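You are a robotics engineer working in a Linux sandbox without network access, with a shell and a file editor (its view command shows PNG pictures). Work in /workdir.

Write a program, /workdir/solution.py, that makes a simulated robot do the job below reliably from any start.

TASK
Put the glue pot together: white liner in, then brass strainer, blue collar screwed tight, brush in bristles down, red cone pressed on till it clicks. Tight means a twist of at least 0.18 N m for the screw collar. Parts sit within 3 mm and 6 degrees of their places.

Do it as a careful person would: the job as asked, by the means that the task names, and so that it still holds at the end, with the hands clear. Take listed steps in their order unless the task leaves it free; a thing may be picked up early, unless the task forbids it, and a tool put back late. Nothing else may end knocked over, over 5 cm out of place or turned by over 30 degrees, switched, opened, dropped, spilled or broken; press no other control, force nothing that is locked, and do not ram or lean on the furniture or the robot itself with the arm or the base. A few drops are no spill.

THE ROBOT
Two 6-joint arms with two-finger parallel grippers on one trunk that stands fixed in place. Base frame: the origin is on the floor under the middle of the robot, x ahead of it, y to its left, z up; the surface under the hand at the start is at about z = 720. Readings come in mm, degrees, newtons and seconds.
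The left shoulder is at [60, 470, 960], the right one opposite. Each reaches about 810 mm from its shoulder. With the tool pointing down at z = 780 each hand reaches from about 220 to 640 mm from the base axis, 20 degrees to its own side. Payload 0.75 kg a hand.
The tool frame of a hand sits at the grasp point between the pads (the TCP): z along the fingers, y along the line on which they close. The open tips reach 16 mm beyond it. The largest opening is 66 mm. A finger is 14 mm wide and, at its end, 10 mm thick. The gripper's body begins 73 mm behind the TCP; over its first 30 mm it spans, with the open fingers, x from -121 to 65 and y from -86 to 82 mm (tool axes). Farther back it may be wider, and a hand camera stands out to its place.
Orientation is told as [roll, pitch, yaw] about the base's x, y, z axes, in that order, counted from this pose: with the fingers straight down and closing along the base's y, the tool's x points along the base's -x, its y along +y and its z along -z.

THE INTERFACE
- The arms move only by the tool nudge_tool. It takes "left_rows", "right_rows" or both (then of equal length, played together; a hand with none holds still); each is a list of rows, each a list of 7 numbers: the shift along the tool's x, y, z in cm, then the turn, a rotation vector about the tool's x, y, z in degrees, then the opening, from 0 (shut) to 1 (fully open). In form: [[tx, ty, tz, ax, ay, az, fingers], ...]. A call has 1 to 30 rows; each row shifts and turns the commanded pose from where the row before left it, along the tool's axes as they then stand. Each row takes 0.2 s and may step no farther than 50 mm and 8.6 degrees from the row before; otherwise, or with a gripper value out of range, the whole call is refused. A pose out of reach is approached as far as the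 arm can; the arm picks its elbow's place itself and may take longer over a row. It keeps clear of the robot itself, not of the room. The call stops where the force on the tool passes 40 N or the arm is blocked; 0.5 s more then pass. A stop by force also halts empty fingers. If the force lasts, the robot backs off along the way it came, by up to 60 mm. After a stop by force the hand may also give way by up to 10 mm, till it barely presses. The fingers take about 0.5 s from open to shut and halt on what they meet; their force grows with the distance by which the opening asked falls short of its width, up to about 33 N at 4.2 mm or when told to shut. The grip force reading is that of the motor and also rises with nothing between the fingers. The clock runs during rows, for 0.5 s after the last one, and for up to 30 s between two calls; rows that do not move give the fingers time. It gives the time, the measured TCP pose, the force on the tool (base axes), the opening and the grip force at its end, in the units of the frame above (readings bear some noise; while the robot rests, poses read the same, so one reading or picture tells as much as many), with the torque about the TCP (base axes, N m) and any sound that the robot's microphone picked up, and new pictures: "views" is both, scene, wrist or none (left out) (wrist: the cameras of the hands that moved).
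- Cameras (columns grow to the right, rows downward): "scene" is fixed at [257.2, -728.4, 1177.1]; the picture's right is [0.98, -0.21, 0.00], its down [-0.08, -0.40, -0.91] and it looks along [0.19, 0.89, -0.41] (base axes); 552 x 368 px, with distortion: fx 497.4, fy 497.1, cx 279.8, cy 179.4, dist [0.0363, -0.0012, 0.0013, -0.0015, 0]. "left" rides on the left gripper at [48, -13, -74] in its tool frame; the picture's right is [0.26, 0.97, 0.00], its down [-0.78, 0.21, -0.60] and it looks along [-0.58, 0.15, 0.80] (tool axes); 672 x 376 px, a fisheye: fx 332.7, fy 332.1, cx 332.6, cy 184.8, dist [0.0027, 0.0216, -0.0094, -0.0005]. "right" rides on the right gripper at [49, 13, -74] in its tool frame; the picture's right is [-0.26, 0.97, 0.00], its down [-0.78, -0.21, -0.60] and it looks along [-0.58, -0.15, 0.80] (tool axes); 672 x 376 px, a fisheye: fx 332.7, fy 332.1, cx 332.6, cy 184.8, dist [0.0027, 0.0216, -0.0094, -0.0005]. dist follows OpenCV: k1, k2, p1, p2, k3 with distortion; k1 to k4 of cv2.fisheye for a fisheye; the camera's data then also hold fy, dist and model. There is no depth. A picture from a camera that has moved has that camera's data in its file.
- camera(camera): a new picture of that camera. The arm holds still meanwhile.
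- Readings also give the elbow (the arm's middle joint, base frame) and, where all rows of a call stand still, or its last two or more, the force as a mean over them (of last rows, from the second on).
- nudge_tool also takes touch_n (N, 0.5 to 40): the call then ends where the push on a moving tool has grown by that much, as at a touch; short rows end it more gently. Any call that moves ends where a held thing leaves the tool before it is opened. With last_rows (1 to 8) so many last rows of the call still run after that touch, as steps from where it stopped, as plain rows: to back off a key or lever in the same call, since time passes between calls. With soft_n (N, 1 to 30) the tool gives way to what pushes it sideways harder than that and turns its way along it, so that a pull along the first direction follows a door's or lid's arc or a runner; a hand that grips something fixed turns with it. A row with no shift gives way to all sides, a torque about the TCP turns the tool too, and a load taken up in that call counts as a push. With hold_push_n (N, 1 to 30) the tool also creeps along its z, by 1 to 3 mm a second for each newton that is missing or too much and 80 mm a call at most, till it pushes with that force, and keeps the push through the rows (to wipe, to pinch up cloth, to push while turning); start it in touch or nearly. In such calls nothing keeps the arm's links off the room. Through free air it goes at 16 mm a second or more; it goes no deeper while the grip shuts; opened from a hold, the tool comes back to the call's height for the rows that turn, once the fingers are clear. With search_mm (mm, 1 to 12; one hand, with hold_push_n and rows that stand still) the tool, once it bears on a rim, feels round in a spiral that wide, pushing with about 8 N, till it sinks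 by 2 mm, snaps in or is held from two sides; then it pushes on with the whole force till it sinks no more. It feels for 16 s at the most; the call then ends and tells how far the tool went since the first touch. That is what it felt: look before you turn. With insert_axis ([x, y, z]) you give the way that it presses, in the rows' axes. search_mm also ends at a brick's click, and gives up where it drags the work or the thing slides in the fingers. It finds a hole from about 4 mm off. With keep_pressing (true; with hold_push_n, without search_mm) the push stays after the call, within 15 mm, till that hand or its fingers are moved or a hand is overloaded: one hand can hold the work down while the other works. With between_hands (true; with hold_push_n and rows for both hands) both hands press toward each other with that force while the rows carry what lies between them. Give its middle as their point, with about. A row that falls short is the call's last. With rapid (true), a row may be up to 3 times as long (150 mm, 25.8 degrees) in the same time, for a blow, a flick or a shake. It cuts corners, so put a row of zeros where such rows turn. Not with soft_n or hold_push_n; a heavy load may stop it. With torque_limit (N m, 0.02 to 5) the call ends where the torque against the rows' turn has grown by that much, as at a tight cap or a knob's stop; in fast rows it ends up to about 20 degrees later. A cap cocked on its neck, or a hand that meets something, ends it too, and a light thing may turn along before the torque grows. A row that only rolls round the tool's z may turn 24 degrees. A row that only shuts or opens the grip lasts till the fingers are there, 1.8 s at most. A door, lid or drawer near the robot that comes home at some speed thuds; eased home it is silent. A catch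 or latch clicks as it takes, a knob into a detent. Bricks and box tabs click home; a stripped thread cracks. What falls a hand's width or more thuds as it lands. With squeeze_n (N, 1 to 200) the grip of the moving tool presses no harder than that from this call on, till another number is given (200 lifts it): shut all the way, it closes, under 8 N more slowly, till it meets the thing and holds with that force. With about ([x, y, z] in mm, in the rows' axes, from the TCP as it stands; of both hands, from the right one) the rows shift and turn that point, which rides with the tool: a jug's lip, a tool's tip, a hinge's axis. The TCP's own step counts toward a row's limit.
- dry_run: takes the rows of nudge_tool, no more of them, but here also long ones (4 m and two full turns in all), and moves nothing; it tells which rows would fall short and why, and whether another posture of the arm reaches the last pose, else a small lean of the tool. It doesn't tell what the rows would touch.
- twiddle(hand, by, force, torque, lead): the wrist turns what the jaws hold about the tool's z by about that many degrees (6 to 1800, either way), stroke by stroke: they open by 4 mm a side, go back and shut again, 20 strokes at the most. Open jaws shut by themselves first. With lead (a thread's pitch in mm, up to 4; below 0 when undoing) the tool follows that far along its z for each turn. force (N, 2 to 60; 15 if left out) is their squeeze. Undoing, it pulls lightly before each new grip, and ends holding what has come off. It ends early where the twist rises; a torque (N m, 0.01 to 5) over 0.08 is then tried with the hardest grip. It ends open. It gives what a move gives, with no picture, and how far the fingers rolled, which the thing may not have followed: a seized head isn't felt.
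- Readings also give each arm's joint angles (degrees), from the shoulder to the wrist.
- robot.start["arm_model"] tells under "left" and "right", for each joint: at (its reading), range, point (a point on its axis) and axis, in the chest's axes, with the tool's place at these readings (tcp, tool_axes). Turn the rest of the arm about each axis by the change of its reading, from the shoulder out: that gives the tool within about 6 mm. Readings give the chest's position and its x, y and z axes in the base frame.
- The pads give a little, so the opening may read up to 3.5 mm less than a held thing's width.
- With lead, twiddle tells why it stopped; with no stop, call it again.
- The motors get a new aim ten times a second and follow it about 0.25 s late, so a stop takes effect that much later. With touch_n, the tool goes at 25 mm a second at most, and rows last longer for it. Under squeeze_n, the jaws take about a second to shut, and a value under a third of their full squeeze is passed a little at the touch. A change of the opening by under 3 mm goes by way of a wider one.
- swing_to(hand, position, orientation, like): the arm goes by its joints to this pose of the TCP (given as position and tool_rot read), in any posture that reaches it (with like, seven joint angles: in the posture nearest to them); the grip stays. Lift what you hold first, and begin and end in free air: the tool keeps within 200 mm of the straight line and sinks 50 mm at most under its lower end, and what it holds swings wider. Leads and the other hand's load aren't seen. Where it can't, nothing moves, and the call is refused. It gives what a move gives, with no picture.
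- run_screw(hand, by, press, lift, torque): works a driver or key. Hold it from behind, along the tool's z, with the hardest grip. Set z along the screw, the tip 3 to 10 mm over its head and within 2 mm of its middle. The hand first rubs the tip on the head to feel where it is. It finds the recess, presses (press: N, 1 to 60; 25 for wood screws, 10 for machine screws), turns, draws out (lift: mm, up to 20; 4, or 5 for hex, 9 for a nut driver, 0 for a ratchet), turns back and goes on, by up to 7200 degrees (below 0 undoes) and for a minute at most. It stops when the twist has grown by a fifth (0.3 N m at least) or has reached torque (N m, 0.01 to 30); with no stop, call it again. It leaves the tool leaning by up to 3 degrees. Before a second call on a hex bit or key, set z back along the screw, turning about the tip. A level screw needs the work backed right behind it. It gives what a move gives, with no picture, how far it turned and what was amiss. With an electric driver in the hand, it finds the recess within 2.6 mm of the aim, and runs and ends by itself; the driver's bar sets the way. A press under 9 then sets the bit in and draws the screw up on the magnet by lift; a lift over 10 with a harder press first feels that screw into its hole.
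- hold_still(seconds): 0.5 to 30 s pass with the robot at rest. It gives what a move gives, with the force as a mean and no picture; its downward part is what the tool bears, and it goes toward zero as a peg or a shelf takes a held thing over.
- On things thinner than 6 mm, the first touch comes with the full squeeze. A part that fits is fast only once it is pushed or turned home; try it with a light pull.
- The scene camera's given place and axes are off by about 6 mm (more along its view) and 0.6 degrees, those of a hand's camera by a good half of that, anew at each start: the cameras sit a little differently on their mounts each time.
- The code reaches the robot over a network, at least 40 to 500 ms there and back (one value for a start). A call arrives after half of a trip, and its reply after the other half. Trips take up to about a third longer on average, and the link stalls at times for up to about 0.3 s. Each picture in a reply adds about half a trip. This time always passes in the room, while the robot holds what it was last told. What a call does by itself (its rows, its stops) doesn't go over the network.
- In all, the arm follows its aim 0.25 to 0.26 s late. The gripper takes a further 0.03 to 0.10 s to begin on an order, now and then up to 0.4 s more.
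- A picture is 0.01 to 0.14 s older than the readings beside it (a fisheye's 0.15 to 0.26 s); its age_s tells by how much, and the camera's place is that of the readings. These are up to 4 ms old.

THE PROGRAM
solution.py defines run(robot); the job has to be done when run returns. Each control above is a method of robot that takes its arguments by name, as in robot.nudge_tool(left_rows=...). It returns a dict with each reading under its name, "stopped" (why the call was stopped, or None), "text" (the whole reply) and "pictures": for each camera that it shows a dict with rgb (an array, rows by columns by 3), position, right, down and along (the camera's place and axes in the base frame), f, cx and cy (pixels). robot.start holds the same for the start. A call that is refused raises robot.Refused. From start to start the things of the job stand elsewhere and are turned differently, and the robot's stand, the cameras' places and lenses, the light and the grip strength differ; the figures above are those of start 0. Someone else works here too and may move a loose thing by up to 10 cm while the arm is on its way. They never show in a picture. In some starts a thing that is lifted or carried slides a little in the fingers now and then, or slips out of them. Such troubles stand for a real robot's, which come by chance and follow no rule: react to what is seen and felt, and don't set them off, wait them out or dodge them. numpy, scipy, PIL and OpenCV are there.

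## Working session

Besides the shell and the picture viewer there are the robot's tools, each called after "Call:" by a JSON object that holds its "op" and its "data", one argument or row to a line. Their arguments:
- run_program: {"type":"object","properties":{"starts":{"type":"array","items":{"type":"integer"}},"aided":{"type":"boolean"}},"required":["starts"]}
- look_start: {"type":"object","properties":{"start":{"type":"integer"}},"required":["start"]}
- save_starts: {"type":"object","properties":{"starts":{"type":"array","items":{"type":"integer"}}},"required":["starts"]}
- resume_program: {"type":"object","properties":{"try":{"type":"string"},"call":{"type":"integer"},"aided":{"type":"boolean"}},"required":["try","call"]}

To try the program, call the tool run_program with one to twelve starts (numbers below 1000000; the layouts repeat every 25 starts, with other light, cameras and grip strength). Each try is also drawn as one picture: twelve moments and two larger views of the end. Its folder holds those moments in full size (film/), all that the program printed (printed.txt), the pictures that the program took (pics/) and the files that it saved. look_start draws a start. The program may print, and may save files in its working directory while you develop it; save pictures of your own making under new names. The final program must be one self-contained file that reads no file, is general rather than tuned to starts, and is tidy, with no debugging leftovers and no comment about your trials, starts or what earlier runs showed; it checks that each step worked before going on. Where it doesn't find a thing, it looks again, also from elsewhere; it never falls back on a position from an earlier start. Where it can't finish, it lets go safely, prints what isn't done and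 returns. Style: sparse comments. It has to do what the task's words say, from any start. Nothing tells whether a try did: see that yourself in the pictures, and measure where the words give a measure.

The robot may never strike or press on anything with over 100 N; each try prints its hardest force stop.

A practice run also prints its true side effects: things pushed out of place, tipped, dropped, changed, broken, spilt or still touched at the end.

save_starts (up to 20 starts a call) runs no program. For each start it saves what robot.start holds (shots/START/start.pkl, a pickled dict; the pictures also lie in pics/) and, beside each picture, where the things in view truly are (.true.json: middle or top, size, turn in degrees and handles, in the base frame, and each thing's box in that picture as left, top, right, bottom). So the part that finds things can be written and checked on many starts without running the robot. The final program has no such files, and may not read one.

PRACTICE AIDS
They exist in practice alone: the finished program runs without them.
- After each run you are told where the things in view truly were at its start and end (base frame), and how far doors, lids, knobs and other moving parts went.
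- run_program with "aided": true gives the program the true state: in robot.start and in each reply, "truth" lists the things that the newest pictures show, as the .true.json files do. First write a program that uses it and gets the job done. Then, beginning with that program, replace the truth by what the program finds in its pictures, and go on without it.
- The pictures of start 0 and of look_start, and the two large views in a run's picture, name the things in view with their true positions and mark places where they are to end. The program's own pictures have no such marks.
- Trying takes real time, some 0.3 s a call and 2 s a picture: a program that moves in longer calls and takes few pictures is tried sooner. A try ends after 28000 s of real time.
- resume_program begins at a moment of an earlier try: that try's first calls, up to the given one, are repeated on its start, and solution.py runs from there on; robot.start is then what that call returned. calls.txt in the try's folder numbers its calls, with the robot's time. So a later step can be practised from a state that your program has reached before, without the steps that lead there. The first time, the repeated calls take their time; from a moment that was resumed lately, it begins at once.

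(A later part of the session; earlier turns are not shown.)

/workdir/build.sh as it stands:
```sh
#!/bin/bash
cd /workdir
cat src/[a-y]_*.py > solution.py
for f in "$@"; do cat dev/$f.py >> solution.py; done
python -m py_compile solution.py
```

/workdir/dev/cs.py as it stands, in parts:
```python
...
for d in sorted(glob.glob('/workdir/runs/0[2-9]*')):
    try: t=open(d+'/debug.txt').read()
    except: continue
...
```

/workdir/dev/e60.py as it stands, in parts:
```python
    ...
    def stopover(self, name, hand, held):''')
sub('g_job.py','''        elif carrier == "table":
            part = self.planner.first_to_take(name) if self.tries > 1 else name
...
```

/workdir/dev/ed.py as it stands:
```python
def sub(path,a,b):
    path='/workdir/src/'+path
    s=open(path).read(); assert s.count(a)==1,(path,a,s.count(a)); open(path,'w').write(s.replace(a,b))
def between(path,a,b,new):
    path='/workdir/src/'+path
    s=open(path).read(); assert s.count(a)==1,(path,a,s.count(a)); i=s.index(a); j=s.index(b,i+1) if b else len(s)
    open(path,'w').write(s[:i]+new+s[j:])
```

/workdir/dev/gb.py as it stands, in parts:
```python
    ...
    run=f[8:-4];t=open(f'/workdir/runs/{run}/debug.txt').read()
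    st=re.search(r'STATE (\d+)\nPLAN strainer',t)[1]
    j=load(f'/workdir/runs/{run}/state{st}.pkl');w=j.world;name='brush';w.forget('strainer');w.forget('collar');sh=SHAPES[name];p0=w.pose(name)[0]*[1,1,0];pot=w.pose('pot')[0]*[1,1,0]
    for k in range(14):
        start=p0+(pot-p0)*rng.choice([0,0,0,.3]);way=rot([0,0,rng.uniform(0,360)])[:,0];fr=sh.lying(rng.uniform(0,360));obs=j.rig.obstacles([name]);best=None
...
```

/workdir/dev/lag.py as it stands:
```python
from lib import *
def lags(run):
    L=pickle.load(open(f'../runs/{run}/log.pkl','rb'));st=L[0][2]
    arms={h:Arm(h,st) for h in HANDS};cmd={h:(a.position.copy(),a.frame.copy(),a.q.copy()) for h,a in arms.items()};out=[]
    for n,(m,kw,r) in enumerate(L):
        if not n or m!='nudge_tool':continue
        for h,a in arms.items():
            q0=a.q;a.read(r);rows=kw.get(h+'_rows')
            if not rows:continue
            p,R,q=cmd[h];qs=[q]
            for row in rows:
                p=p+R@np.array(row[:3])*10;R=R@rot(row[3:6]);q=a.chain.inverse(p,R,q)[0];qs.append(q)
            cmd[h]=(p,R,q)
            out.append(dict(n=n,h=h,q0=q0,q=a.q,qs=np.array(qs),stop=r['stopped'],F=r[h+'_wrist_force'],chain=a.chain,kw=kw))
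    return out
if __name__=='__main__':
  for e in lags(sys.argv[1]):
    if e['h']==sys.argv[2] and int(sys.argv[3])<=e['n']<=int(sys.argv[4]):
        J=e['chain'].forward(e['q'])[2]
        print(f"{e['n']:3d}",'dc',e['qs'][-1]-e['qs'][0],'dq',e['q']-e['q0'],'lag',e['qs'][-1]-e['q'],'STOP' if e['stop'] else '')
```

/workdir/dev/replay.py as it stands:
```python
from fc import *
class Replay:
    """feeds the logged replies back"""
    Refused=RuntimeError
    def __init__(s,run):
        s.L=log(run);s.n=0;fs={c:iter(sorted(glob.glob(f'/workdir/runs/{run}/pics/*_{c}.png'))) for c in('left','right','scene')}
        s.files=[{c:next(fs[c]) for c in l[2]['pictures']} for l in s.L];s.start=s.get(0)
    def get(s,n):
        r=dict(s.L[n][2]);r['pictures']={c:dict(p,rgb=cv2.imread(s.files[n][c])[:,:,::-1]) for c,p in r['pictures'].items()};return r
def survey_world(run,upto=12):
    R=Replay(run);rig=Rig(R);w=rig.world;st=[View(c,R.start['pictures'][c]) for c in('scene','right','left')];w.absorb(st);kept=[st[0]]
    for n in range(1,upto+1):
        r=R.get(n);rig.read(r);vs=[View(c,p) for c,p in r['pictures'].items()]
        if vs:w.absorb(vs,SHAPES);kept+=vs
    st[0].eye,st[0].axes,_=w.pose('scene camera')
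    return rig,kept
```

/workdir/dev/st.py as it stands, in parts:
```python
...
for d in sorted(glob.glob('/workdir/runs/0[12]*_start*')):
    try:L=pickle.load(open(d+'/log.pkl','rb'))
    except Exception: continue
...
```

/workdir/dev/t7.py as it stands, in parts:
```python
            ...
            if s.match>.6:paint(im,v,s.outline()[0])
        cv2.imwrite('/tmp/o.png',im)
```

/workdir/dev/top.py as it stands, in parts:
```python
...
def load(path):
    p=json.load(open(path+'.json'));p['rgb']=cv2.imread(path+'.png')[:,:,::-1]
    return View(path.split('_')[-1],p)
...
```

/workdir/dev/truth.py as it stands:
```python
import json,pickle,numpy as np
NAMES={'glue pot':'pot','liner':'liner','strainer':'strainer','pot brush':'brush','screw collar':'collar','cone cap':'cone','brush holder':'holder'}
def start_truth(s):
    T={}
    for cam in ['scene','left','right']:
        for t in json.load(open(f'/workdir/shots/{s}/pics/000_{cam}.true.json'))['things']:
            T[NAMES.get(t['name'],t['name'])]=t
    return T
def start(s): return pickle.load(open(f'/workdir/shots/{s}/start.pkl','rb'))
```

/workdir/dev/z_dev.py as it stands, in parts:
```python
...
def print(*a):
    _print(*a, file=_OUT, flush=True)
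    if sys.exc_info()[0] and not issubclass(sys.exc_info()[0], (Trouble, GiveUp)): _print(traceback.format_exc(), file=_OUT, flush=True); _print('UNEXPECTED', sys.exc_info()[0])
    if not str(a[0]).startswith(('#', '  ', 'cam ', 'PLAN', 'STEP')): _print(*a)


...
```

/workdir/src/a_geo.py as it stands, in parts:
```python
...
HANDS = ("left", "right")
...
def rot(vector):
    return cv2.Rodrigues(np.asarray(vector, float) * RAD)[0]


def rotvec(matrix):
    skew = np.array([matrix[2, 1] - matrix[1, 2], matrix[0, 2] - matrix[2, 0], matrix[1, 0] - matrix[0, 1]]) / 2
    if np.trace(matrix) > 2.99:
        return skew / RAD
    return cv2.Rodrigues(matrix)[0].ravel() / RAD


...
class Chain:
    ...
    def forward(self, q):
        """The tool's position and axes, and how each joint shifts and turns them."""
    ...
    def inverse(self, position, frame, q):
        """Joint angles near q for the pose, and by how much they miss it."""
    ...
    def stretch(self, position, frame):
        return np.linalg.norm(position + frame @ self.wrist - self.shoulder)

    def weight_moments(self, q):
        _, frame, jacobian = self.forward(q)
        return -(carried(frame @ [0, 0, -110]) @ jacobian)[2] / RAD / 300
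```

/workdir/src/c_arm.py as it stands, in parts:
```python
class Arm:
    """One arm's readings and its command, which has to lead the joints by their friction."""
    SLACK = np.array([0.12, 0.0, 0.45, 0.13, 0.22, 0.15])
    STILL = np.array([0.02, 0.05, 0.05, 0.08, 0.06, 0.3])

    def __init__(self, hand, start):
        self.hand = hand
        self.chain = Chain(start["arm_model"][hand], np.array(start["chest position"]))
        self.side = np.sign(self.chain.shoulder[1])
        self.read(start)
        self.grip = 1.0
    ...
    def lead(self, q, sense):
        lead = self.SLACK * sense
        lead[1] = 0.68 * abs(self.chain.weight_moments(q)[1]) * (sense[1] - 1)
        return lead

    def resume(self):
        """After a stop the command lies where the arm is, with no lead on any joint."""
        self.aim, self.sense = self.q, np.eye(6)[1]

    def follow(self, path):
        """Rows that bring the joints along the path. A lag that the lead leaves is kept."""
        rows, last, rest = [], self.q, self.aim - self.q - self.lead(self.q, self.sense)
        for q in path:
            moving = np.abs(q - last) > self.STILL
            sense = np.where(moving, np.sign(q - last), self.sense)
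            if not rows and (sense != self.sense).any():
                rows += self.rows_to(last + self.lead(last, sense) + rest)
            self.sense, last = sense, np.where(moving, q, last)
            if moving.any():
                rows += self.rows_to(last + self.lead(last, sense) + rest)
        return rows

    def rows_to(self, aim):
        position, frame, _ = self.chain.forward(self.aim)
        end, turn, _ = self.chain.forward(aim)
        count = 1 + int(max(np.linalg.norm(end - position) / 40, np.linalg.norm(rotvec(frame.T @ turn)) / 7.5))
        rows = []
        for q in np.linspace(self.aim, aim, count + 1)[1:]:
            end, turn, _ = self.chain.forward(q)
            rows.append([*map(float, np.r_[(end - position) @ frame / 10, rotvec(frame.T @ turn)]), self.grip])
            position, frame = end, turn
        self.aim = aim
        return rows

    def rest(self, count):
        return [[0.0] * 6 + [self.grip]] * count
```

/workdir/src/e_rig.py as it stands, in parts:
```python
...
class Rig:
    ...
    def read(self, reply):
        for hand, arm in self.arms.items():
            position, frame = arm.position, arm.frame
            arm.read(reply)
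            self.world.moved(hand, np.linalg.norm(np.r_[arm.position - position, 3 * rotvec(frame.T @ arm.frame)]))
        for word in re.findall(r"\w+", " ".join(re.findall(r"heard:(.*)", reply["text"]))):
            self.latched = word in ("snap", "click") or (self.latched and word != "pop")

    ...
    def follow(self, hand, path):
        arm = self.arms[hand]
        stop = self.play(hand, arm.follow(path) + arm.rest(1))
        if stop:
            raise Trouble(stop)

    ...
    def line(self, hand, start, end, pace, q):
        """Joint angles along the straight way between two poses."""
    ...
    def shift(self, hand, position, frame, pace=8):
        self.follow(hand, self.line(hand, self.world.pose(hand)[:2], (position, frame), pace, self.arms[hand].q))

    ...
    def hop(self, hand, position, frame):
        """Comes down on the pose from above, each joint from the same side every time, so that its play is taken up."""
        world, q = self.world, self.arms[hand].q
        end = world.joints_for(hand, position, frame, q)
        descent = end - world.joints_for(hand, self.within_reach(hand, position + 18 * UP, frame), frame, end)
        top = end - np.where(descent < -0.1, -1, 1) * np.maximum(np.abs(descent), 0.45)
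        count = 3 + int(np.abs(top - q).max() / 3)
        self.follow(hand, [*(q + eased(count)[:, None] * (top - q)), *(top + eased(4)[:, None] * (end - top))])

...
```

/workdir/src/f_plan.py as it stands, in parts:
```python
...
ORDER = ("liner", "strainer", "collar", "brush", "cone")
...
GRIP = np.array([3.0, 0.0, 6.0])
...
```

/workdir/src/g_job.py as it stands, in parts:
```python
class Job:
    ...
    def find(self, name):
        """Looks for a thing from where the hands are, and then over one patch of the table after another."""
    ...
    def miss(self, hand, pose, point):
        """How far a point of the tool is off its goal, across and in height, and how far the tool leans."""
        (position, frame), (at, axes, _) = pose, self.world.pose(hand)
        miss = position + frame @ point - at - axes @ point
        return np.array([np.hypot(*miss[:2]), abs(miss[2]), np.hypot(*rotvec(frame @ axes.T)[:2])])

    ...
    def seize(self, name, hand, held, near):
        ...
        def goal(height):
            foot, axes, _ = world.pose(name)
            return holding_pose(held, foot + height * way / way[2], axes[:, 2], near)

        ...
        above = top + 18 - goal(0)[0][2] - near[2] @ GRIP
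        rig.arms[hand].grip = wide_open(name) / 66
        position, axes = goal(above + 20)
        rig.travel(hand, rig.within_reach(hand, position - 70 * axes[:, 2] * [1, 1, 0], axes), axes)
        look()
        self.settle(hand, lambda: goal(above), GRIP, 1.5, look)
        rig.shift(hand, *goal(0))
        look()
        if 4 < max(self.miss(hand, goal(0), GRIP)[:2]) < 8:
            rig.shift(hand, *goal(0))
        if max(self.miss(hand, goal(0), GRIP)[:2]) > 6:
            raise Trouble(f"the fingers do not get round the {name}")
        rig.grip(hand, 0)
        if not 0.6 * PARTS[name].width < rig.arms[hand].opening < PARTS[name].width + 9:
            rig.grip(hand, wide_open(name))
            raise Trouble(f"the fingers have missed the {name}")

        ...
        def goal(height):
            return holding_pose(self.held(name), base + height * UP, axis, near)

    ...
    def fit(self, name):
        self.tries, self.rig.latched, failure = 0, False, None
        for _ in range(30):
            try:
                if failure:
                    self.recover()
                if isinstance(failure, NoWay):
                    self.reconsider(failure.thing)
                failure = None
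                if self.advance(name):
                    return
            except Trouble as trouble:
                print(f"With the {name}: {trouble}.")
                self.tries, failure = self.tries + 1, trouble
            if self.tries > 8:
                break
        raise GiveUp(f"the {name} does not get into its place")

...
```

```bash
cd /workdir/dev; cat lib.py | head -20; cat > ds.py <<'EOF'
# joint errors of the last descent before each grasp
from lag import *
import glob,re
rows=[]
for d in sorted(glob.glob('/workdir/runs/0[34]*')):
    try: t=open(d+'/debug.txt').read()
    except: continue
    if 'DROP' in t or int(d.split('/')[-1][:3])<30: continue
    try: E={(e['n'],e['h']):e for e in lags(d.split('/')[-1])}
    except Exception as x: continue
    for m in re.finditer(r'STEP pick (\w+) (\w+)',t):
        seg=t[m.end():]; seg=seg[:seg.find('STATE')]
        calls=[(int(n),int(k),float(f)) for n,k,f in re.findall(r'#(\d+) t\S+ nudge \w n(\d+) .*?op[\d.]+/([\d.]+)',seg)]
        g=[i for i,c in enumerate(calls) if c[2]>10]
        if not g: continue
        h=m.group(2); es=[E.get((c[0],h)) for c in calls[:g[0]]]
        for i in range(len(es)-1,0,-1):
            e=es[i]
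            if e is None: continue
            dz=e['chain'].forward(e['q'])[0][2]-e['chain'].forward(e['q0'])[0][2]
            if dz<-14:
                prev=es[i-1]
                rows.append(dict(run=d.split('/')[-1],name=m.group(1),h=h,dz=dz,q0=e['q0'],q=e['q'],qs=e['qs'],pq=prev['qs'],chain=e['chain'],nxt=es[i+1] if i+1<len(es) else None));break
pickle.dump([{k:v for k,v in r.items()} for r in rows],open('/tmp/ds.pkl','wb'))
print(len(rows))
EOF
cd /workdir; ./build.sh; cd dev; time OMP_NUM_THREADS=1 python ds.py
```

```text
import sys,glob,pickle,types
src=''.join(open(f).read() for f in sorted(glob.glob('/workdir/src/[a-y]_*.py')))
exec(compile(src,'core','exec'))
from truth import *
np.set_printoptions(suppress=True,precision=2,linewidth=200)
def paint(im,v,pts,col=(255,0,255),s=2):
    for p in v.pixels(pts):cv2.circle(im,(int((p[0]+.5)*s*16-8),int((p[1]+.5)*s*16-8)),12,col,-1,cv2.LINE_AA,4)
def big(v,s=2):return cv2.resize(np.clip(255*(v.image/255)**.75,0,255).astype(np.uint8)[:,:,::-1],None,fx=s,fy=s,interpolation=cv2.INTER_CUBIC)
Still running in the background as job /tmp/bash_jobs.1000/d5ff6f01851c (pid 8480).
```

```bash
cd /workdir/dev; cat /tmp/bash_jobs.1000/d5ff6f01851c/stdout | tail -2; cat > ds2.py <<'EOF'
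from lib import *
R=pickle.load(open('/tmp/ds.pkl','rb'))
A=Arm.__new__(Arm)
out=[]
for r in R:
    c=r['chain'];A.chain=c
    dq=r['q']-r['q0'];dc=r['qs'][-1]-r['qs'][0]
    last=r['qs'][-2]-r['qs'][-5] if len(r['qs'])>5 else dc
    pl=r['pq'][-2]-r['pq'][-5]
    s0=np.sign(pl);s1=np.where(np.abs(last)>1e-3,np.sign(last),s0)
    want=dc-(A.lead(r['q'],s1)-A.lead(r['q0'],s0))
    err=dq-want
    p,F,J=c.forward(r['q'])
    x=(J[:3].T@F[:,0])*err
    out.append((r['name'],r['dz'],err,s0,s1,x,want,c.stretch(p,F),r['h']))
for name in ORDER:
    o=[k for k in out if k[0]==name]
    X=np.array([k[5] for k in o]);print(name,len(o),'dz',np.mean([k[1] for k in o]).round(),'tool-x err mean',X.sum(1).mean().round(2),'sd',X.sum(1).std().round(2),'by joint mean',X.mean(0),'sd',X.std(0))
for j in range(5):
    for a in(-1,1):
        for b in(-1,1):
            o=[k for k in out if k[3][j]==a and k[4][j]==b]
            if len(o)>3:
                e=np.array([k[2][j] for k in o]);w=np.array([k[6][j] for k in o]);fit=np.polyfit(w,e,1)
                print('joint',j,a,b,len(o),'err',e.mean().round(3),e.std().round(3),'want',w.mean().round(2),'fit',fit.round(3),'res',(e-np.polyval(fit,w)).std().round(3))
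pickle.dump(out,open('/tmp/ds2.pkl','wb'))
EOF
OMP_NUM_THREADS=1 python ds2.py
```

```text
def big(v,s=2):return cv2.resize(np.clip(255*(v.image/255)**.75,0,255).astype(np.uint8)[:,:,::-1],None,fx=s,fy=s,interpolation=cv2.INTER_CUBIC)
370
liner 76 dz -25.0 tool-x err mean -0.2 sd 1.04 by joint mean [ 0.06 -0.02 -0.45  0.02  0.19  0.  ] sd [0.32 1.2  2.2  0.27 0.95 0.  ]
strainer 80 dz -24.0 tool-x err mean -1.61 sd 4.55 by joint mean [ 0.13  3.26 -6.25 -0.1   1.35  0.  ] sd [1.4  3.85 5.81 0.47 2.3  0.  ]
collar 71 dz -38.0 tool-x err mean -1.38 sd 4.39 by joint mean [-0.04  2.6  -5.28  0.04  1.31  0.  ] sd [ 0.47  5.49 11.21  0.35  3.25  0.  ]
brush 72 dz -34.0 tool-x err mean -0.44 sd 11.0 by joint mean [ 0.01  2.01  0.13 -0.25 -2.34 -0.  ] sd [ 0.14 14.17 26.15  0.91  7.22  0.  ]
cone 71 dz -55.0 tool-x err mean -7.08 sd 12.24 by joint mean [ -0.06   4.77 -14.73  -1.12   4.06  -0.  ] sd [ 0.59 14.01 24.57  4.64  7.09  0.  ]
joint 0 1 -1 173 err -0.052 0.13 want -0.06 fit [-0.25 -0.07] res 0.126
joint 0 1 1 197 err 0.016 0.263 want 0.08 fit [-0.8   0.08] res 0.119
joint 1 -1 1 16 err 4.802 2.829 want -0.97 fit [-1.09  3.75] res 1.947
joint 1 1 -1 4 err 5.519 4.52 want -0.53 fit [-1.4   4.78] res 0.989
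joint 1 1 1 347 err 0.224 1.137 want 3.7 fit [-0.28  1.27] res 1.0
joint 2 -1 -1 37 err 3.246 3.413 want -2.79 fit [-1.15  0.03] res 1.331
joint 2 1 -1 79 err -1.041 1.941 want 0.19 fit [-0.84 -0.88] res 1.049
joint 2 1 1 245 err -1.462 2.595 want 2.01 fit [-0.93  0.4 ] res 0.88
joint 3 -1 -1 83 err 0.555 3.364 want -2.35 fit [-0.7  -1.09] res 2.633
joint 3 -1 1 12 err -0.277 0.923 want 0.09 fit [-0.98 -0.19] res 0.877
joint 3 1 -1 82 err 0.067 0.833 want -0.1 fit [-0.93 -0.03] res 0.709
joint 3 1 1 193 err -0.041 0.649 want 0.73 fit [-0.09  0.02] res 0.637
joint 4 -1 -1 362 err 0.466 1.486 want -4.51 fit [-0.52 -1.87] res 0.987
joint 4 1 -1 5 err -3.664 0.833 want -1.65 fit [-0.53 -4.53] res 0.484
```

```bash
cd /workdir/dev; cat rg.py | head -30; cat > ds.py <<'EOF'
# joint errors of the last descent before each grasp
from rg import *
import glob,re
rows=[]
for d in sorted(glob.glob('/workdir/runs/0[34]*')):
    try: t=open(d+'/debug.txt').read()
    except: continue
    if 'DROP' in t or int(d.split('/')[-1][:3])<30: continue
    L=pickle.load(open(d+'/log.pkl','rb'))
    for m in re.finditer(r'STATE (\d+)\nPLAN .*\nSTEP pick (\w+) (\w+)',t):
        seg=t[m.end():]; seg=seg[:seg.find('STATE')]
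        if 'With the' in seg: continue
        calls=[(int(n),int(k),float(f)) for n,k,f in re.findall(r'#(\d+) t\S+ nudge \w n(\d+) .*?op[\d.]+/([\d.]+)',seg)]
        g=[c[0] for c in calls if c[2]>10]
        if not g: continue
        h=m.group(3)
        try: j=load(f'{d}/state{m.group(1)}.pkl')
        except Exception as x: continue
        a=j.rig.arms[h];q=a.aim;p,F,_=a.chain.forward(q);es=[]
        for n in range(int(m.group(1))+1,g[0]):
            _,kw,r=L[n];q0=a.q;a.read(r);rw=kw.get(h+'_rows')
            if not rw or not np.abs(np.array(rw)[:,:6]).max():continue
            qs=[q]
            for row in rw:
                p=p+F@np.array(row[:3])*10;F=F@rot(row[3:6]);q=a.chain.inverse(p,F,q)[0];qs.append(q)
            es.append(dict(q0=q0,q=a.q,qs=np.array(qs)))
        for i in range(len(es)-1,0,-1):
            e=es[i]
            dz=a.chain.forward(e['q'])[0][2]-a.chain.forward(e['q0'])[0][2]
            if dz<-14:
                rows.append(dict(run=d.split('/')[-1],name=m.group(2),h=h,dz=dz,**e,pq=es[i-1]['qs'],chain=a.chain,nxt=es[i+1] if i+1<len(es) else None,es=es));break
pickle.dump(rows,open('/tmp/ds.pkl','wb'))
print(len(rows))
EOF
time OMP_NUM_THREADS=1 timeout 550 python ds.py && sed -i 's/for name in ORDER:/for name in ORDER[1:]:/' ds2.py && OMP_NUM_THREADS=1 python ds2.py
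```

```text
from replay import *
import time,copy as cp
def load(path):
    class U(pickle.Unpickler):
        def persistent_load(s,k):return None if k=='ROBOT' else globals()[k]
    return U(open(path,'rb')).load()
if __name__=='__main__':
  rng=np.random.default_rng(0)
  for run in sys.argv[1:]:
    R=Replay(run)
    for f in sorted(glob.glob(f'/workdir/runs/{run}/state*.pkl')):
        j=load(f);w=j.world;n=int(f.split('state')[1][:-4])
        for h in HANDS:
            for name in w.carried_by(h):
                r=R.get(n)
                if h not in r['pictures']:continue
                v=View(h,r['pictures'][h]);out=[];t=time.time()
                for k in range(6):
                    w2=cp.deepcopy(w);nd=w2.nodes[name];sw=rng.uniform(-35,35);T=rot([0,sw,0]);d=rng.uniform(-12,12,3)*[1,0,1]
                    nd.base,nd.frame=T@nd.base+d,T@nd.frame
                    ok=w2.notice(v,name,False,False)
                    out.append(f"{'ok' if ok else 'NO'} {np.linalg.norm(nd.base-w.nodes[name].base):.1f}/{angle(nd.frame[:,2],w.nodes[name].frame[:,2]):.1f}")
                print(run,n,name,' | '.join(out),round((time.time()-t)/6,1),flush=True)
251
strainer 62 dz -23.0 tool-x err mean -0.1 sd 1.3 by joint mean [-0.01  0.09 -0.69  0.04  0.46  0.  ] sd [0.38 0.94 1.95 0.36 1.07 0.  ]
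collar 62 dz -38.0 tool-x err mean -1.04 sd 1.78 by joint mean [-0.1   0.18 -1.51  0.05  0.34  0.  ] sd [0.39 0.96 2.6  0.35 0.96 0.  ]
brush 64 dz -34.0 tool-x err mean -0.47 sd 1.14 by joint mean [ 0.02  0.55 -1.6  -0.02  0.58 -0.  ] sd [0.15 1.36 2.49 0.27 1.04 0.  ]
cone 63 dz -55.0 tool-x err mean -1.97 sd 1.73 by joint mean [ 0.03  0.6  -3.2   0.08  0.52 -0.  ] sd [0.6  1.67 3.05 0.44 1.21 0.  ]
joint 0 1 -1 87 err -0.046 0.097 want -0.11 fit [ 0.39 -0.  ] res 0.093
joint 0 1 1 164 err 0.074 0.089 want 0.02 fit [-0.28  0.08] res 0.082
joint 1 1 1 251 err 0.065 0.204 want 4.16 fit [0.01 0.04] res 0.203
joint 2 -1 -1 5 err -0.144 0.279 want -2.05 fit [0.21 0.29] res 0.27
joint 2 1 -1 106 err -0.48 0.376 want -0.29 fit [-0.01 -0.48] res 0.376
joint 2 1 1 140 err -0.137 0.336 want 1.15 fit [-0.17  0.06] res 0.304
joint 3 -1 -1 58 err 0.105 0.33 want -2.03 fit [-0.04  0.01] res 0.318
joint 3 1 -1 33 err -0.073 0.26 want -0.25 fit [-0.31 -0.15] res 0.256
joint 3 1 1 157 err 0.107 0.27 want 0.58 fit [-0.02  0.12] res 0.268
joint 4 -1 -1 251 err 0.151 0.332 want -4.49 fit [0.   0.16] res 0.332
real	0m29.536s
user	0m24.820s
sys	0m0.608s
```

```bash
cd /workdir/dev; cat > ds3.py <<'EOF'
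from lib import *
import matplotlib; matplotlib.use('Agg'); import matplotlib.pyplot as plt
R=pickle.load(open('/tmp/ds.pkl','rb'));O=pickle.load(open('/tmp/ds2.pkl','rb'))
f,ax=plt.subplots(2,3,figsize=(15,9))
col={'strainer':'y','collar':'b','brush':'k','cone':'r'}
for r,o in zip(R,O):
    mk='o' if o[4][2]>0 else 'x';c=col[o[0]]
    ax[0,0].plot(o[6][2],o[2][2],mk,c=c);ax[0,1].plot(o[7],o[2][2],mk,c=c)
    ax[0,2].plot(r['qs'][-1][2]-r['qs'][0][2],r['q'][2]-r['q0'][2],mk,c=c)
    ax[1,0].plot(r['qs'][0][2]-r['q0'][2],r['qs'][-1][2]-r['q'][2],mk,c=c)
    ax[1,1].plot(r['chain'].weight_moments(r['q'])[2],r['qs'][-1][2]-r['q'][2],mk,c=c)
    ax[1,2].plot(o[6][2],o[5].sum(),mk,c=c)
for a,t in zip(ax.flat,['err vs want','err vs stretch','dq vs dc','lag after vs before','lag after vs moment','x err vs want']):a.set_title(t);a.grid()
plt.tight_layout();plt.savefig('/tmp/o.png',dpi=70)
EOF
OMP_NUM_THREADS=1 python ds3.py
```

```text
Traceback (most recent call last):
  File "/workdir/dev/ds3.py", line 2, in <module>
    import matplotlib; matplotlib.use('Agg'); import matplotlib.pyplot as plt
    ^^^^^^^^^^^^^^^^^
ModuleNotFoundError: No module named 'matplotlib'
```

```bash
cd /workdir/dev; cat > plot.py <<'EOF'
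import numpy as np,cv2
def scatter(title,pts,W=500,H=380):
    im=np.full((H,W,3),255,np.uint8);P=np.array([p[:2] for p in pts],float);lo,hi=P.min(0),P.max(0);pad=(hi-lo)*.06;lo-=pad;hi+=pad
    f=lambda x,y:(int(40+(x-lo[0])/(hi[0]-lo[0])*(W-45)),int(H-20-(y-lo[1])/(hi[1]-lo[1])*(H-40)))
    for k in(0,1):
        st=10**np.floor(np.log10((hi[k]-lo[k])/3));st*=[s for s in(1,2,5,10) if (hi[k]-lo[k])/st/s<9][0]
        for v in np.arange(np.ceil(lo[k]/st)*st,hi[k],st):
            a,b=(f(v,lo[1]),f(v,hi[1])) if k==0 else(f(lo[0],v),f(hi[0],v))
            cv2.line(im,a,b,(120,)*3 if abs(v)<1e-9 else(220,)*3);cv2.putText(im,f'{v:.3g}' if abs(v)>1e-9 else '0',(a[0]-10,H-5) if k==0 else(2,a[1]+4),0,.4,(0,0,0))
    for x,y,c,m in pts:
        cv2.circle(im,f(x,y),3,c,1,cv2.LINE_AA) if m=='o' else cv2.drawMarker(im,f(x,y),c,cv2.MARKER_TILTED_CROSS,6,1,cv2.LINE_AA)
    cv2.putText(im,title,(45,14),0,.5,(0,0,0));return im
def sheet(d,cols=3):
    ims=[scatter(k,v) for k,v in d.items()]
    while len(ims)%cols:ims.append(0*ims[0]+255)
    cv2.imwrite('/tmp/o.png',np.vstack([np.hstack(ims[k:k+cols]) for k in range(0,len(ims),cols)]))
EOF
cat > ds3.py <<'EOF'
from lib import *
from plot import sheet
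from collections import defaultdict
R=pickle.load(open('/tmp/ds.pkl','rb'));O=pickle.load(open('/tmp/ds2.pkl','rb'));D=defaultdict(list)
col={'strainer':(0,160,160),'collar':(255,0,0),'brush':(0,0,0),'cone':(0,0,255)}
for r,o in zip(R,O):
    s=(col[o[0]],'o' if o[4][2]>0 else 'x')
    D['err vs want'].append((o[6][2],o[2][2],*s));D['err vs stretch'].append((o[7],o[2][2],*s))
    D['dq vs dc'].append((r['qs'][-1][2]-r['qs'][0][2],r['q'][2]-r['q0'][2],*s))
    D['lag after vs before'].append((r['qs'][0][2]-r['q0'][2],r['qs'][-1][2]-r['q'][2],*s))
    D['lag after vs moment'].append((r['chain'].weight_moments(r['q'])[2],r['qs'][-1][2]-r['q'][2],*s))
    D['x err vs want'].append((o[6][2],o[5].sum(),*s))
sheet(D)
EOF
OMP_NUM_THREADS=1 python ds3.py
```

```text
(no output)
```

View /tmp/o.png

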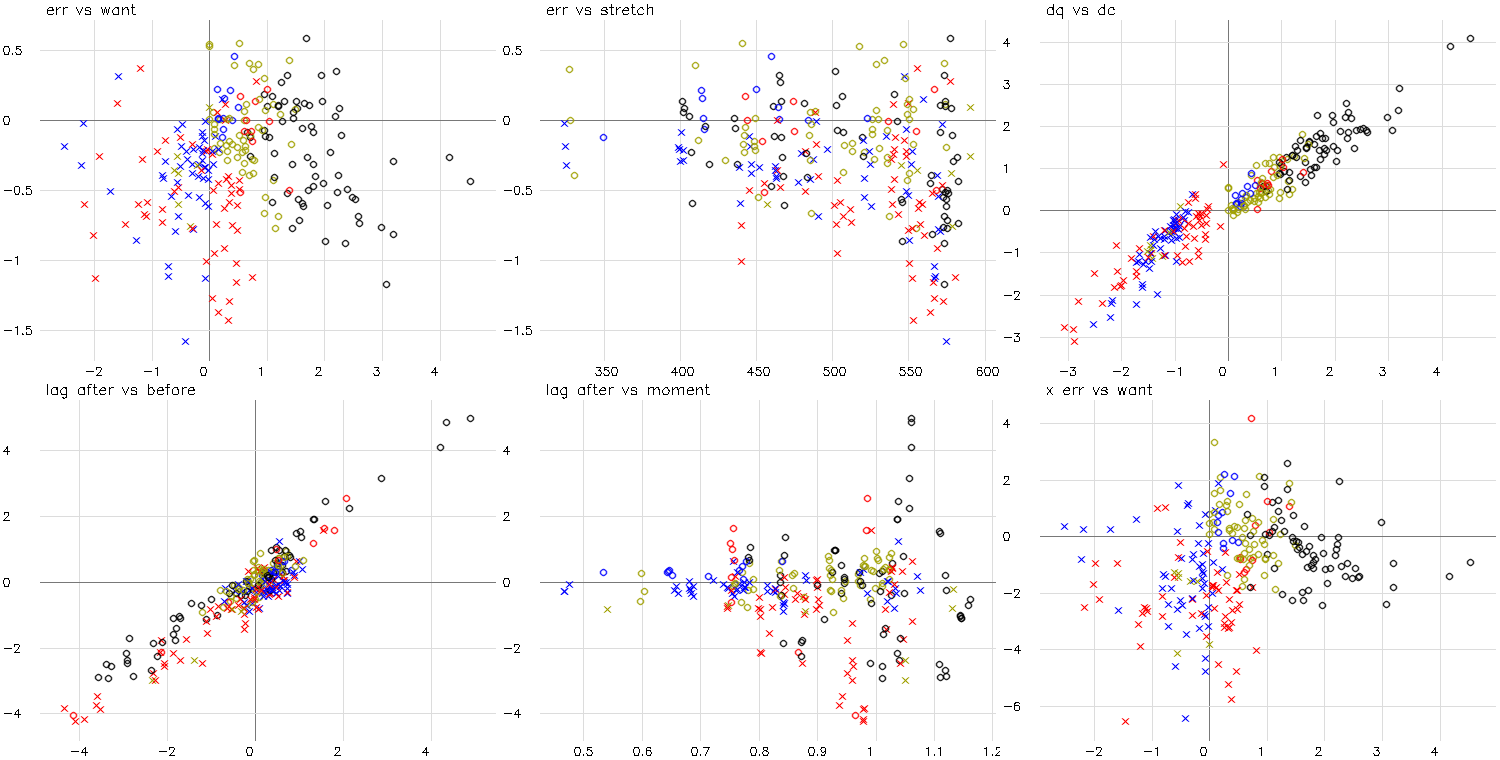

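```bash
cd /workdir/dev; cat > ds4.py <<'EOF'
from lib import *
R=pickle.load(open('/tmp/ds.pkl','rb'));O=pickle.load(open('/tmp/ds2.pkl','rb'))
A=Arm.__new__(Arm)
res={}
rests=[]
for r,o in zip(R,O):
    c=A.chain=r['chain'];s0,s1=o[3],o[4]
    p0,F0,_=c.forward(r['qs'][0]);p1,F1,_=c.forward(r['qs'][-1]);dp,dR=(p1-p0)@F0,F0.T@F1
    base=r['q0']+A.lead(r['q0'],s0);rest=r['qs'][0]-base;rests.append((r['name'],rest))
    for k,start in dict(keep=base+rest,zero=base,half=base+rest/2,clip=base+np.clip(rest,-.4,.4),meas=r['q0']).items():
        p,F,_=c.forward(start);end=c.inverse(p+F@dp,F@dR,start)[0]
        err=r['q']-r['q0']-(end-start-(A.lead(r['q'],s1)-A.lead(r['q0'],s0)))
        _,G,J=c.forward(r['q'])
        res.setdefault(k,[]).append(np.r_[err,(J@err)[:3]@G,s1[2],ORDER.index(r['name'])])
for n in ORDER[1:]:
    X=np.array([x for m,x in rests if m==n]);print(n,'rest mean',X.mean(0),'sd',X.std(0))
for k,v in res.items():
    v=np.array(v)
    for s in(1,-1):
      for late in(0,1):
        w=v[(v[:,9]==s)&((v[:,10]>2)==late)];print(k,s,late,len(w),'mean',w[:,:9].mean(0),'sd',w[:,:9].std(0))
EOF
OMP_NUM_THREADS=1 python ds4.py
```

```text
strainer rest mean [-0.11 -0.07 -0.49 -0.29  0.31  0.02] sd [0.22 0.47 0.55 0.39 0.56 0.46]
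collar rest mean [-0.03  0.34 -0.08 -0.21 -0.05  0.09] sd [0.2  0.41 0.33 0.35 0.32 0.33]
brush rest mean [-0.04  0.09 -0.78 -0.2   0.79  0.22] sd [0.33 0.97 1.84 0.76 1.06 1.92]
cone rest mean [-0.1   0.26 -1.11 -0.27  0.9  -0.12] sd [0.24 0.76 1.54 0.46 1.06 1.38]
keep 1 0 66 mean [ 0.    0.02 -0.04  0.14  0.1  -0.11  0.25 -0.14 -0.04] sd [0.1  0.16 0.29 0.29 0.34 0.37 1.05 0.77 0.9 ]
keep 1 1 74 mean [ 0.03  0.1  -0.22  0.04  0.15 -0.01 -0.37  0.24  0.01] sd [0.11 0.22 0.36 0.26 0.3  0.3  1.23 0.99 1.14]
keep -1 0 58 mean [ 0.02  0.03 -0.38  0.07  0.16 -0.09 -1.5   0.13 -1.04] sd [0.1  0.17 0.33 0.31 0.31 0.31 1.67 0.99 0.99]
keep -1 1 53 mean [ 0.09  0.11 -0.56  0.11  0.19 -0.06 -2.38  0.51 -0.96] sd [0.1  0.25 0.41 0.31 0.38 0.42 1.42 1.61 1.32]
zero 1 0 66 mean [-0.01  0.01 -0.04  0.12  0.11 -0.1   0.24 -0.06 -0.1 ] sd [0.1  0.15 0.28 0.3  0.33 0.38 1.07 0.78 0.9 ]
zero 1 1 74 mean [ 0.02  0.01 -0.06  0.02  0.08  0.01 -0.1   0.26 -0.16] sd [0.1  0.17 0.3  0.28 0.28 0.33 1.18 0.9  1.04]
zero -1 0 58 mean [ 0.02  0.04 -0.41  0.06  0.18 -0.08 -1.51  0.08 -1.06] sd [0.1  0.16 0.32 0.32 0.31 0.32 1.69 1.02 0.97]
zero -1 1 53 mean [ 0.06  0.02 -0.45  0.07  0.16 -0.03 -2.22  0.23 -1.26] sd [0.09 0.22 0.34 0.32 0.35 0.44 1.36 1.53 1.29]
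half 1 0 66 mean [-0.01  0.01 -0.04  0.13  0.11 -0.1   0.25 -0.1  -0.07] sd [0.1  0.15 0.28 0.29 0.33 0.38 1.06 0.77 0.9 ]
half 1 1 74 mean [ 0.02  0.05 -0.14  0.03  0.12  0.   -0.23  0.25 -0.07] sd [0.11 0.19 0.31 0.26 0.29 0.31 1.19 0.93 1.08]
half -1 0 58 mean [ 0.02  0.03 -0.4   0.06  0.17 -0.09 -1.51  0.11 -1.05] sd [0.1  0.16 0.32 0.31 0.31 0.32 1.68 1.   0.98]
half -1 1 53 mean [ 0.08  0.07 -0.5   0.09  0.18 -0.04 -2.3   0.37 -1.11] sd [0.09 0.23 0.37 0.31 0.36 0.43 1.37 1.56 1.29]
clip 1 0 66 mean [-0.    0.01 -0.04  0.13  0.1  -0.1   0.26 -0.11 -0.07] sd [0.1  0.15 0.28 0.29 0.33 0.37 1.06 0.77 0.9 ]
clip 1 1 74 mean [ 0.03  0.04 -0.11  0.03  0.11  0.   -0.19  0.2  -0.11] sd [0.11 0.18 0.31 0.27 0.29 0.32 1.21 0.94 1.04]
clip -1 0 58 mean [ 0.02  0.03 -0.4   0.06  0.17 -0.09 -1.51  0.12 -1.05] sd [0.1  0.16 0.32 0.31 0.3  0.32 1.68 0.99 0.99]
clip -1 1 53 mean [ 0.08  0.05 -0.48  0.08  0.18 -0.04 -2.26  0.39 -1.19] sd [0.09 0.22 0.36 0.31 0.35 0.43 1.36 1.62 1.31]
meas 1 0 66 mean [-0.01  0.02 -0.04  0.12  0.1  -0.1   0.25 -0.07 -0.02] sd [0.1  0.15 0.28 0.3  0.33 0.38 1.08 0.79 0.9 ]
meas 1 1 74 mean [ 0.03  0.02 -0.07  0.02  0.08  0.01 -0.1   0.27 -0.06] sd [0.1  0.17 0.3  0.28 0.28 0.32 1.18 0.92 1.05]
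meas -1 0 58 mean [ 0.02  0.05 -0.41  0.05  0.17 -0.08 -1.53  0.08 -0.98] sd [0.1  0.16 0.31 0.31 0.3  0.32 1.67 1.01 0.99]
meas -1 1 53 mean [ 0.07  0.03 -0.44  0.07  0.15 -0.03 -2.2   0.27 -1.16] sd [0.09 0.22 0.34 0.3  0.34 0.42 1.35 1.54 1.31]
```

```bash
cd /workdir/dev; cat > ds5.py <<'EOF'
# every plain move: commanded and achieved joint change, and the senses before and after
from lib import *
out=[]
runs=sorted(glob.glob('/workdir/runs/039_*')+glob.glob('/workdir/runs/042_*')+glob.glob('/workdir/runs/038_*'))[int(sys.argv[1])::2]
for d in runs:
    L=pickle.load(open(d+'/log.pkl','rb'));st=L[0][2];arms={h:Arm(h,st) for h in HANDS};sense={h:None for h in HANDS}
    for n,(m,kw,r) in enumerate(L):
        if not n:continue
        for h,a in arms.items():
            q0=a.q;a.read(r);rows=kw.get(h+'_rows')
            if not rows:continue
            if 'hold_push_n' in kw or r['stopped']:sense[h]=None;continue
            if not np.abs(np.array(rows)[:,:6]).max():continue
            s0=sense[h];start=q0+(a.lead(q0,s0) if s0 is not None else 0)
            p,F,_=a.chain.forward(start);q=start;qs=[q]
            for row in rows:
                p=p+F@np.array(row[:3])*10;F=F@rot(row[3:6]);q=a.chain.inverse(p,F,q)[0];qs.append(q)
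            qs=np.array(qs);s=np.ones(6) if s0 is None else s0.copy()
            for dq in np.diff(qs,axis=0):s=np.where(np.abs(dq)>0.025,np.sign(dq),s)
            sense[h]=s
            if s0 is not None and np.abs(np.array(rows[-1])[:6]).max()==0:
                out.append(dict(run=d,h=h,n=n,q0=q0,q=a.q,qs=qs,s0=s0,s1=s,m0=a.chain.weight_moments(q0),m1=a.chain.weight_moments(a.q),dz=a.chain.forward(a.q)[0][2]-a.chain.forward(q0)[0][2],held=r[h+'_finger_force']>10))
pickle.dump(out,open(f'/tmp/ds5_{sys.argv[1]}.pkl','wb'));print(len(out))
EOF
export OMP_NUM_THREADS=1; (timeout 560 python ds5.py 0 & timeout 560 python ds5.py 1; wait)
cat > ds6.py <<'EOF'
from lib import *
O=sum((pickle.load(open(f'/tmp/ds5_{k}.pkl','rb')) for k in(0,1)),[])
for j in range(6):
  for kind,sel in(('small down',lambda o:-80<o['dz']<-12 and np.abs(o['q']-o['q0']).max()<15),('small up',lambda o:12<o['dz']<80 and np.abs(o['q']-o['q0']).max()<15),('hop',lambda o:abs(o['dz'])<12 and np.abs(o['q']-o['q0']).max()<6),('big',lambda o:np.abs(o['q']-o['q0']).max()>=15)):
    line=[]
    for a,b in((1,1),(-1,-1),(1,-1),(-1,1)):
        e=np.array([(o['qs'][-1]-o['qs'][0]-o['q']+o['q0'])[j] for o in O if sel(o) and o['s0'][j]==a and o['s1'][j]==b])
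        line.append(f'{a:+d}{b:+d} n{len(e):3d} {np.median(e):5.2f}±{1.48*np.median(np.abs(e-np.median(e))):.2f}' if len(e)>4 else ' '*20)
    print(j,f'{kind:10s}',' | '.join(line))
EOF
python ds6.py
```

```text
1267
1305
0 small down +1+1 n676 -0.01±0.08 | -1-1 n 56  0.02±0.04 | +1-1 n196 -0.22±0.09 | -1+1 n171  0.20±0.12
0 small up   +1+1 n144 -0.02±0.06 | -1-1 n 88  0.01±0.06 | +1-1 n 10 -0.10±0.02 |                     
0 hop        +1+1 n536  0.00±0.10 | -1-1 n 37  0.02±0.18 | +1-1 n  6 -0.08±0.06 | -1+1 n 24  0.19±0.12
0 big        +1+1 n134  0.02±0.11 | -1-1 n 26  0.07±0.14 | +1-1 n219 -0.14±0.19 | -1+1 n223  0.28±0.17
1 small down +1+1 n1039 -0.02±0.21 |                      | +1-1 n  5 -2.37±0.29 | -1+1 n 53  2.22±0.32
1 small up   +1+1 n  6  1.02±0.23 | -1-1 n 21 -0.03±0.15 | +1-1 n216 -2.38±0.32 |                     
1 hop        +1+1 n548  0.02±0.25 | -1-1 n 38  0.08±0.15 | +1-1 n  7 -2.60±0.25 | -1+1 n 10  2.39±0.13
1 big        +1+1 n 53 -0.25±0.27 | -1-1 n209  0.46±0.61 | +1-1 n 40 -1.92±0.26 | -1+1 n300  2.20±0.80
2 small down +1+1 n808  0.10±0.36 | -1-1 n  6 -0.02±0.20 | +1-1 n 71 -0.49±0.28 | -1+1 n214  0.59±0.46
2 small up   +1+1 n 26  0.08±0.23 | -1-1 n  5 -0.23±0.45 | +1-1 n148 -0.72±0.34 | -1+1 n 64  0.41±0.27
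2 hop        +1+1 n580  0.00±0.41 | -1-1 n  7  0.33±0.26 |                      | -1+1 n 16  0.41±0.56
2 big        +1+1 n202 -0.07±0.37 | -1-1 n 17  0.08±0.53 | +1-1 n 85 -0.28±0.41 | -1+1 n298  0.63±0.41
3 small down +1+1 n557 -0.00±0.19 | -1-1 n178  0.02±0.20 | +1-1 n100 -0.14±0.21 | -1+1 n264  0.20±0.21
3 small up   +1+1 n 78 -0.01±0.13 | -1-1 n 37  0.05±0.11 | +1-1 n 67 -0.15±0.26 | -1+1 n 61  0.08±0.30
3 hop        +1+1 n500  0.02±0.19 | -1-1 n 54  0.05±0.22 | +1-1 n 10 -0.11±0.12 | -1+1 n 39  0.21±0.18
3 big        +1+1 n143 -0.14±0.40 | -1-1 n 85  0.16±0.35 | +1-1 n226 -0.20±0.29 | -1+1 n148 -0.03±0.28
4 small down                      | -1-1 n964 -0.08±0.34 | +1-1 n133 -0.29±0.44 |                     
4 small up   +1+1 n  9 -0.02±0.39 | -1-1 n  6 -0.41±0.46 |                      | -1+1 n228  0.33±0.33
4 hop        +1+1 n 17 -0.06±0.11 | -1-1 n573  0.01±0.37 | +1-1 n  9 -0.27±0.32 |                     
4 big        +1+1 n 52  0.15±0.32 | -1-1 n164 -0.11±0.37 | +1-1 n365 -0.44±0.38 | -1+1 n 21 -0.20±0.41
5 small down +1+1 n606 -0.06±0.24 | -1-1 n250  0.06±0.23 | +1-1 n118 -0.14±0.23 | -1+1 n125  0.19±0.26
5 small up   +1+1 n105 -0.02±0.22 | -1-1 n 38 -0.05±0.22 | +1-1 n 61 -0.12±0.34 | -1+1 n 39  0.25±0.26
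5 hop        +1+1 n307 -0.02±0.28 | -1-1 n108  0.07±0.26 | +1-1 n 68 -0.02±0.23 | -1+1 n120  0.19±0.30
5 big        +1+1 n123 -0.10±0.34 | -1-1 n214  0.03±0.30 | +1-1 n143 -0.02±0.35 | -1+1 n122  0.49±0.41
```

```bash
cd /workdir/dev; grep -n "\.aim\b" ../src/*.py z_*.py | grep -v c_arm; cat > e62.py <<'EOF'
from ed import *
sub('c_arm.py','[0.12, 0.0, 0.45, 0.13, 0.22, 0.15]','[0.11, 0.0, 0.28, 0.1, 0.17, 0.1]')
sub('c_arm.py','self.aim, self.sense = self.q, np.eye(6)[1]','self.sense = np.eye(6)[1]')
between('c_arm.py','    def follow(self, path):','    def rest(',
'''    def follow(self, path):
        """Rows that bring the joints along the path. A lag that the lead leaves is kept."""
        aims, last = [self.q + self.lead(self.q, self.sense)], self.q
        for q in path:
            moving = np.abs(q - last) > self.STILL
            sense = np.where(moving, np.sign(q - last), self.sense)
            if len(aims) == 1 and (sense != self.sense).any():
                aims.append(last + self.lead(last, sense))
            self.sense, last = sense, np.where(moving, q, last)
            if moving.any():
                aims.append(last + self.lead(last, sense))
        return [row for start, aim in zip(aims, aims[1:]) for row in self.rows_between(start, aim)]

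    def rows_between(self, start, aim):
        position, frame, _ = self.chain.forward(start)
        end, turn, _ = self.chain.forward(aim)
        count = 1 + int(max(np.linalg.norm(end - position) / 40, np.linalg.norm(rotvec(frame.T @ turn)) / 7.5))
        rows = []
        for q in np.linspace(start, aim, count + 1)[1:]:
            end, turn, _ = self.chain.forward(q)
            rows.append([*map(float, np.r_[(end - position) @ frame / 10, rotvec(frame.T @ turn)]), self.grip])
            position, frame = end, turn
        return rows

''')
sub('e_rig.py','np.maximum(np.abs(descent), 0.45)','np.maximum(np.abs(descent), 0.3 + 1.5 * Arm.SLACK)')
sub('g_job.py','''        if 4 < max(self.miss(hand, goal(0), GRIP)[:2]) < 8:
            rig.shift(hand, *goal(0))
''','''        for _ in range(2):
            across, height, _ = self.miss(hand, goal(0), GRIP)
            if (across > 2.2 or height > 4) and max(across, height) < 8:
                rig.hop(hand, *goal(0))
''')
EOF
python e62.py; cd ..; ./build.sh z_dev; sed -n 24,32p src/c_arm.py
```

```text
        lead[1] = 0.68 * abs(self.chain.weight_moments(q)[1]) * (sense[1] - 1)
        return lead

    def resume(self):
        """After a stop the command lies where the arm is, with no lead on any joint."""
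        self.sense = np.eye(6)[1]

    def follow(self, path):
        """Rows that bring the joints along the path. A lag that the lead leaves is kept."""
```

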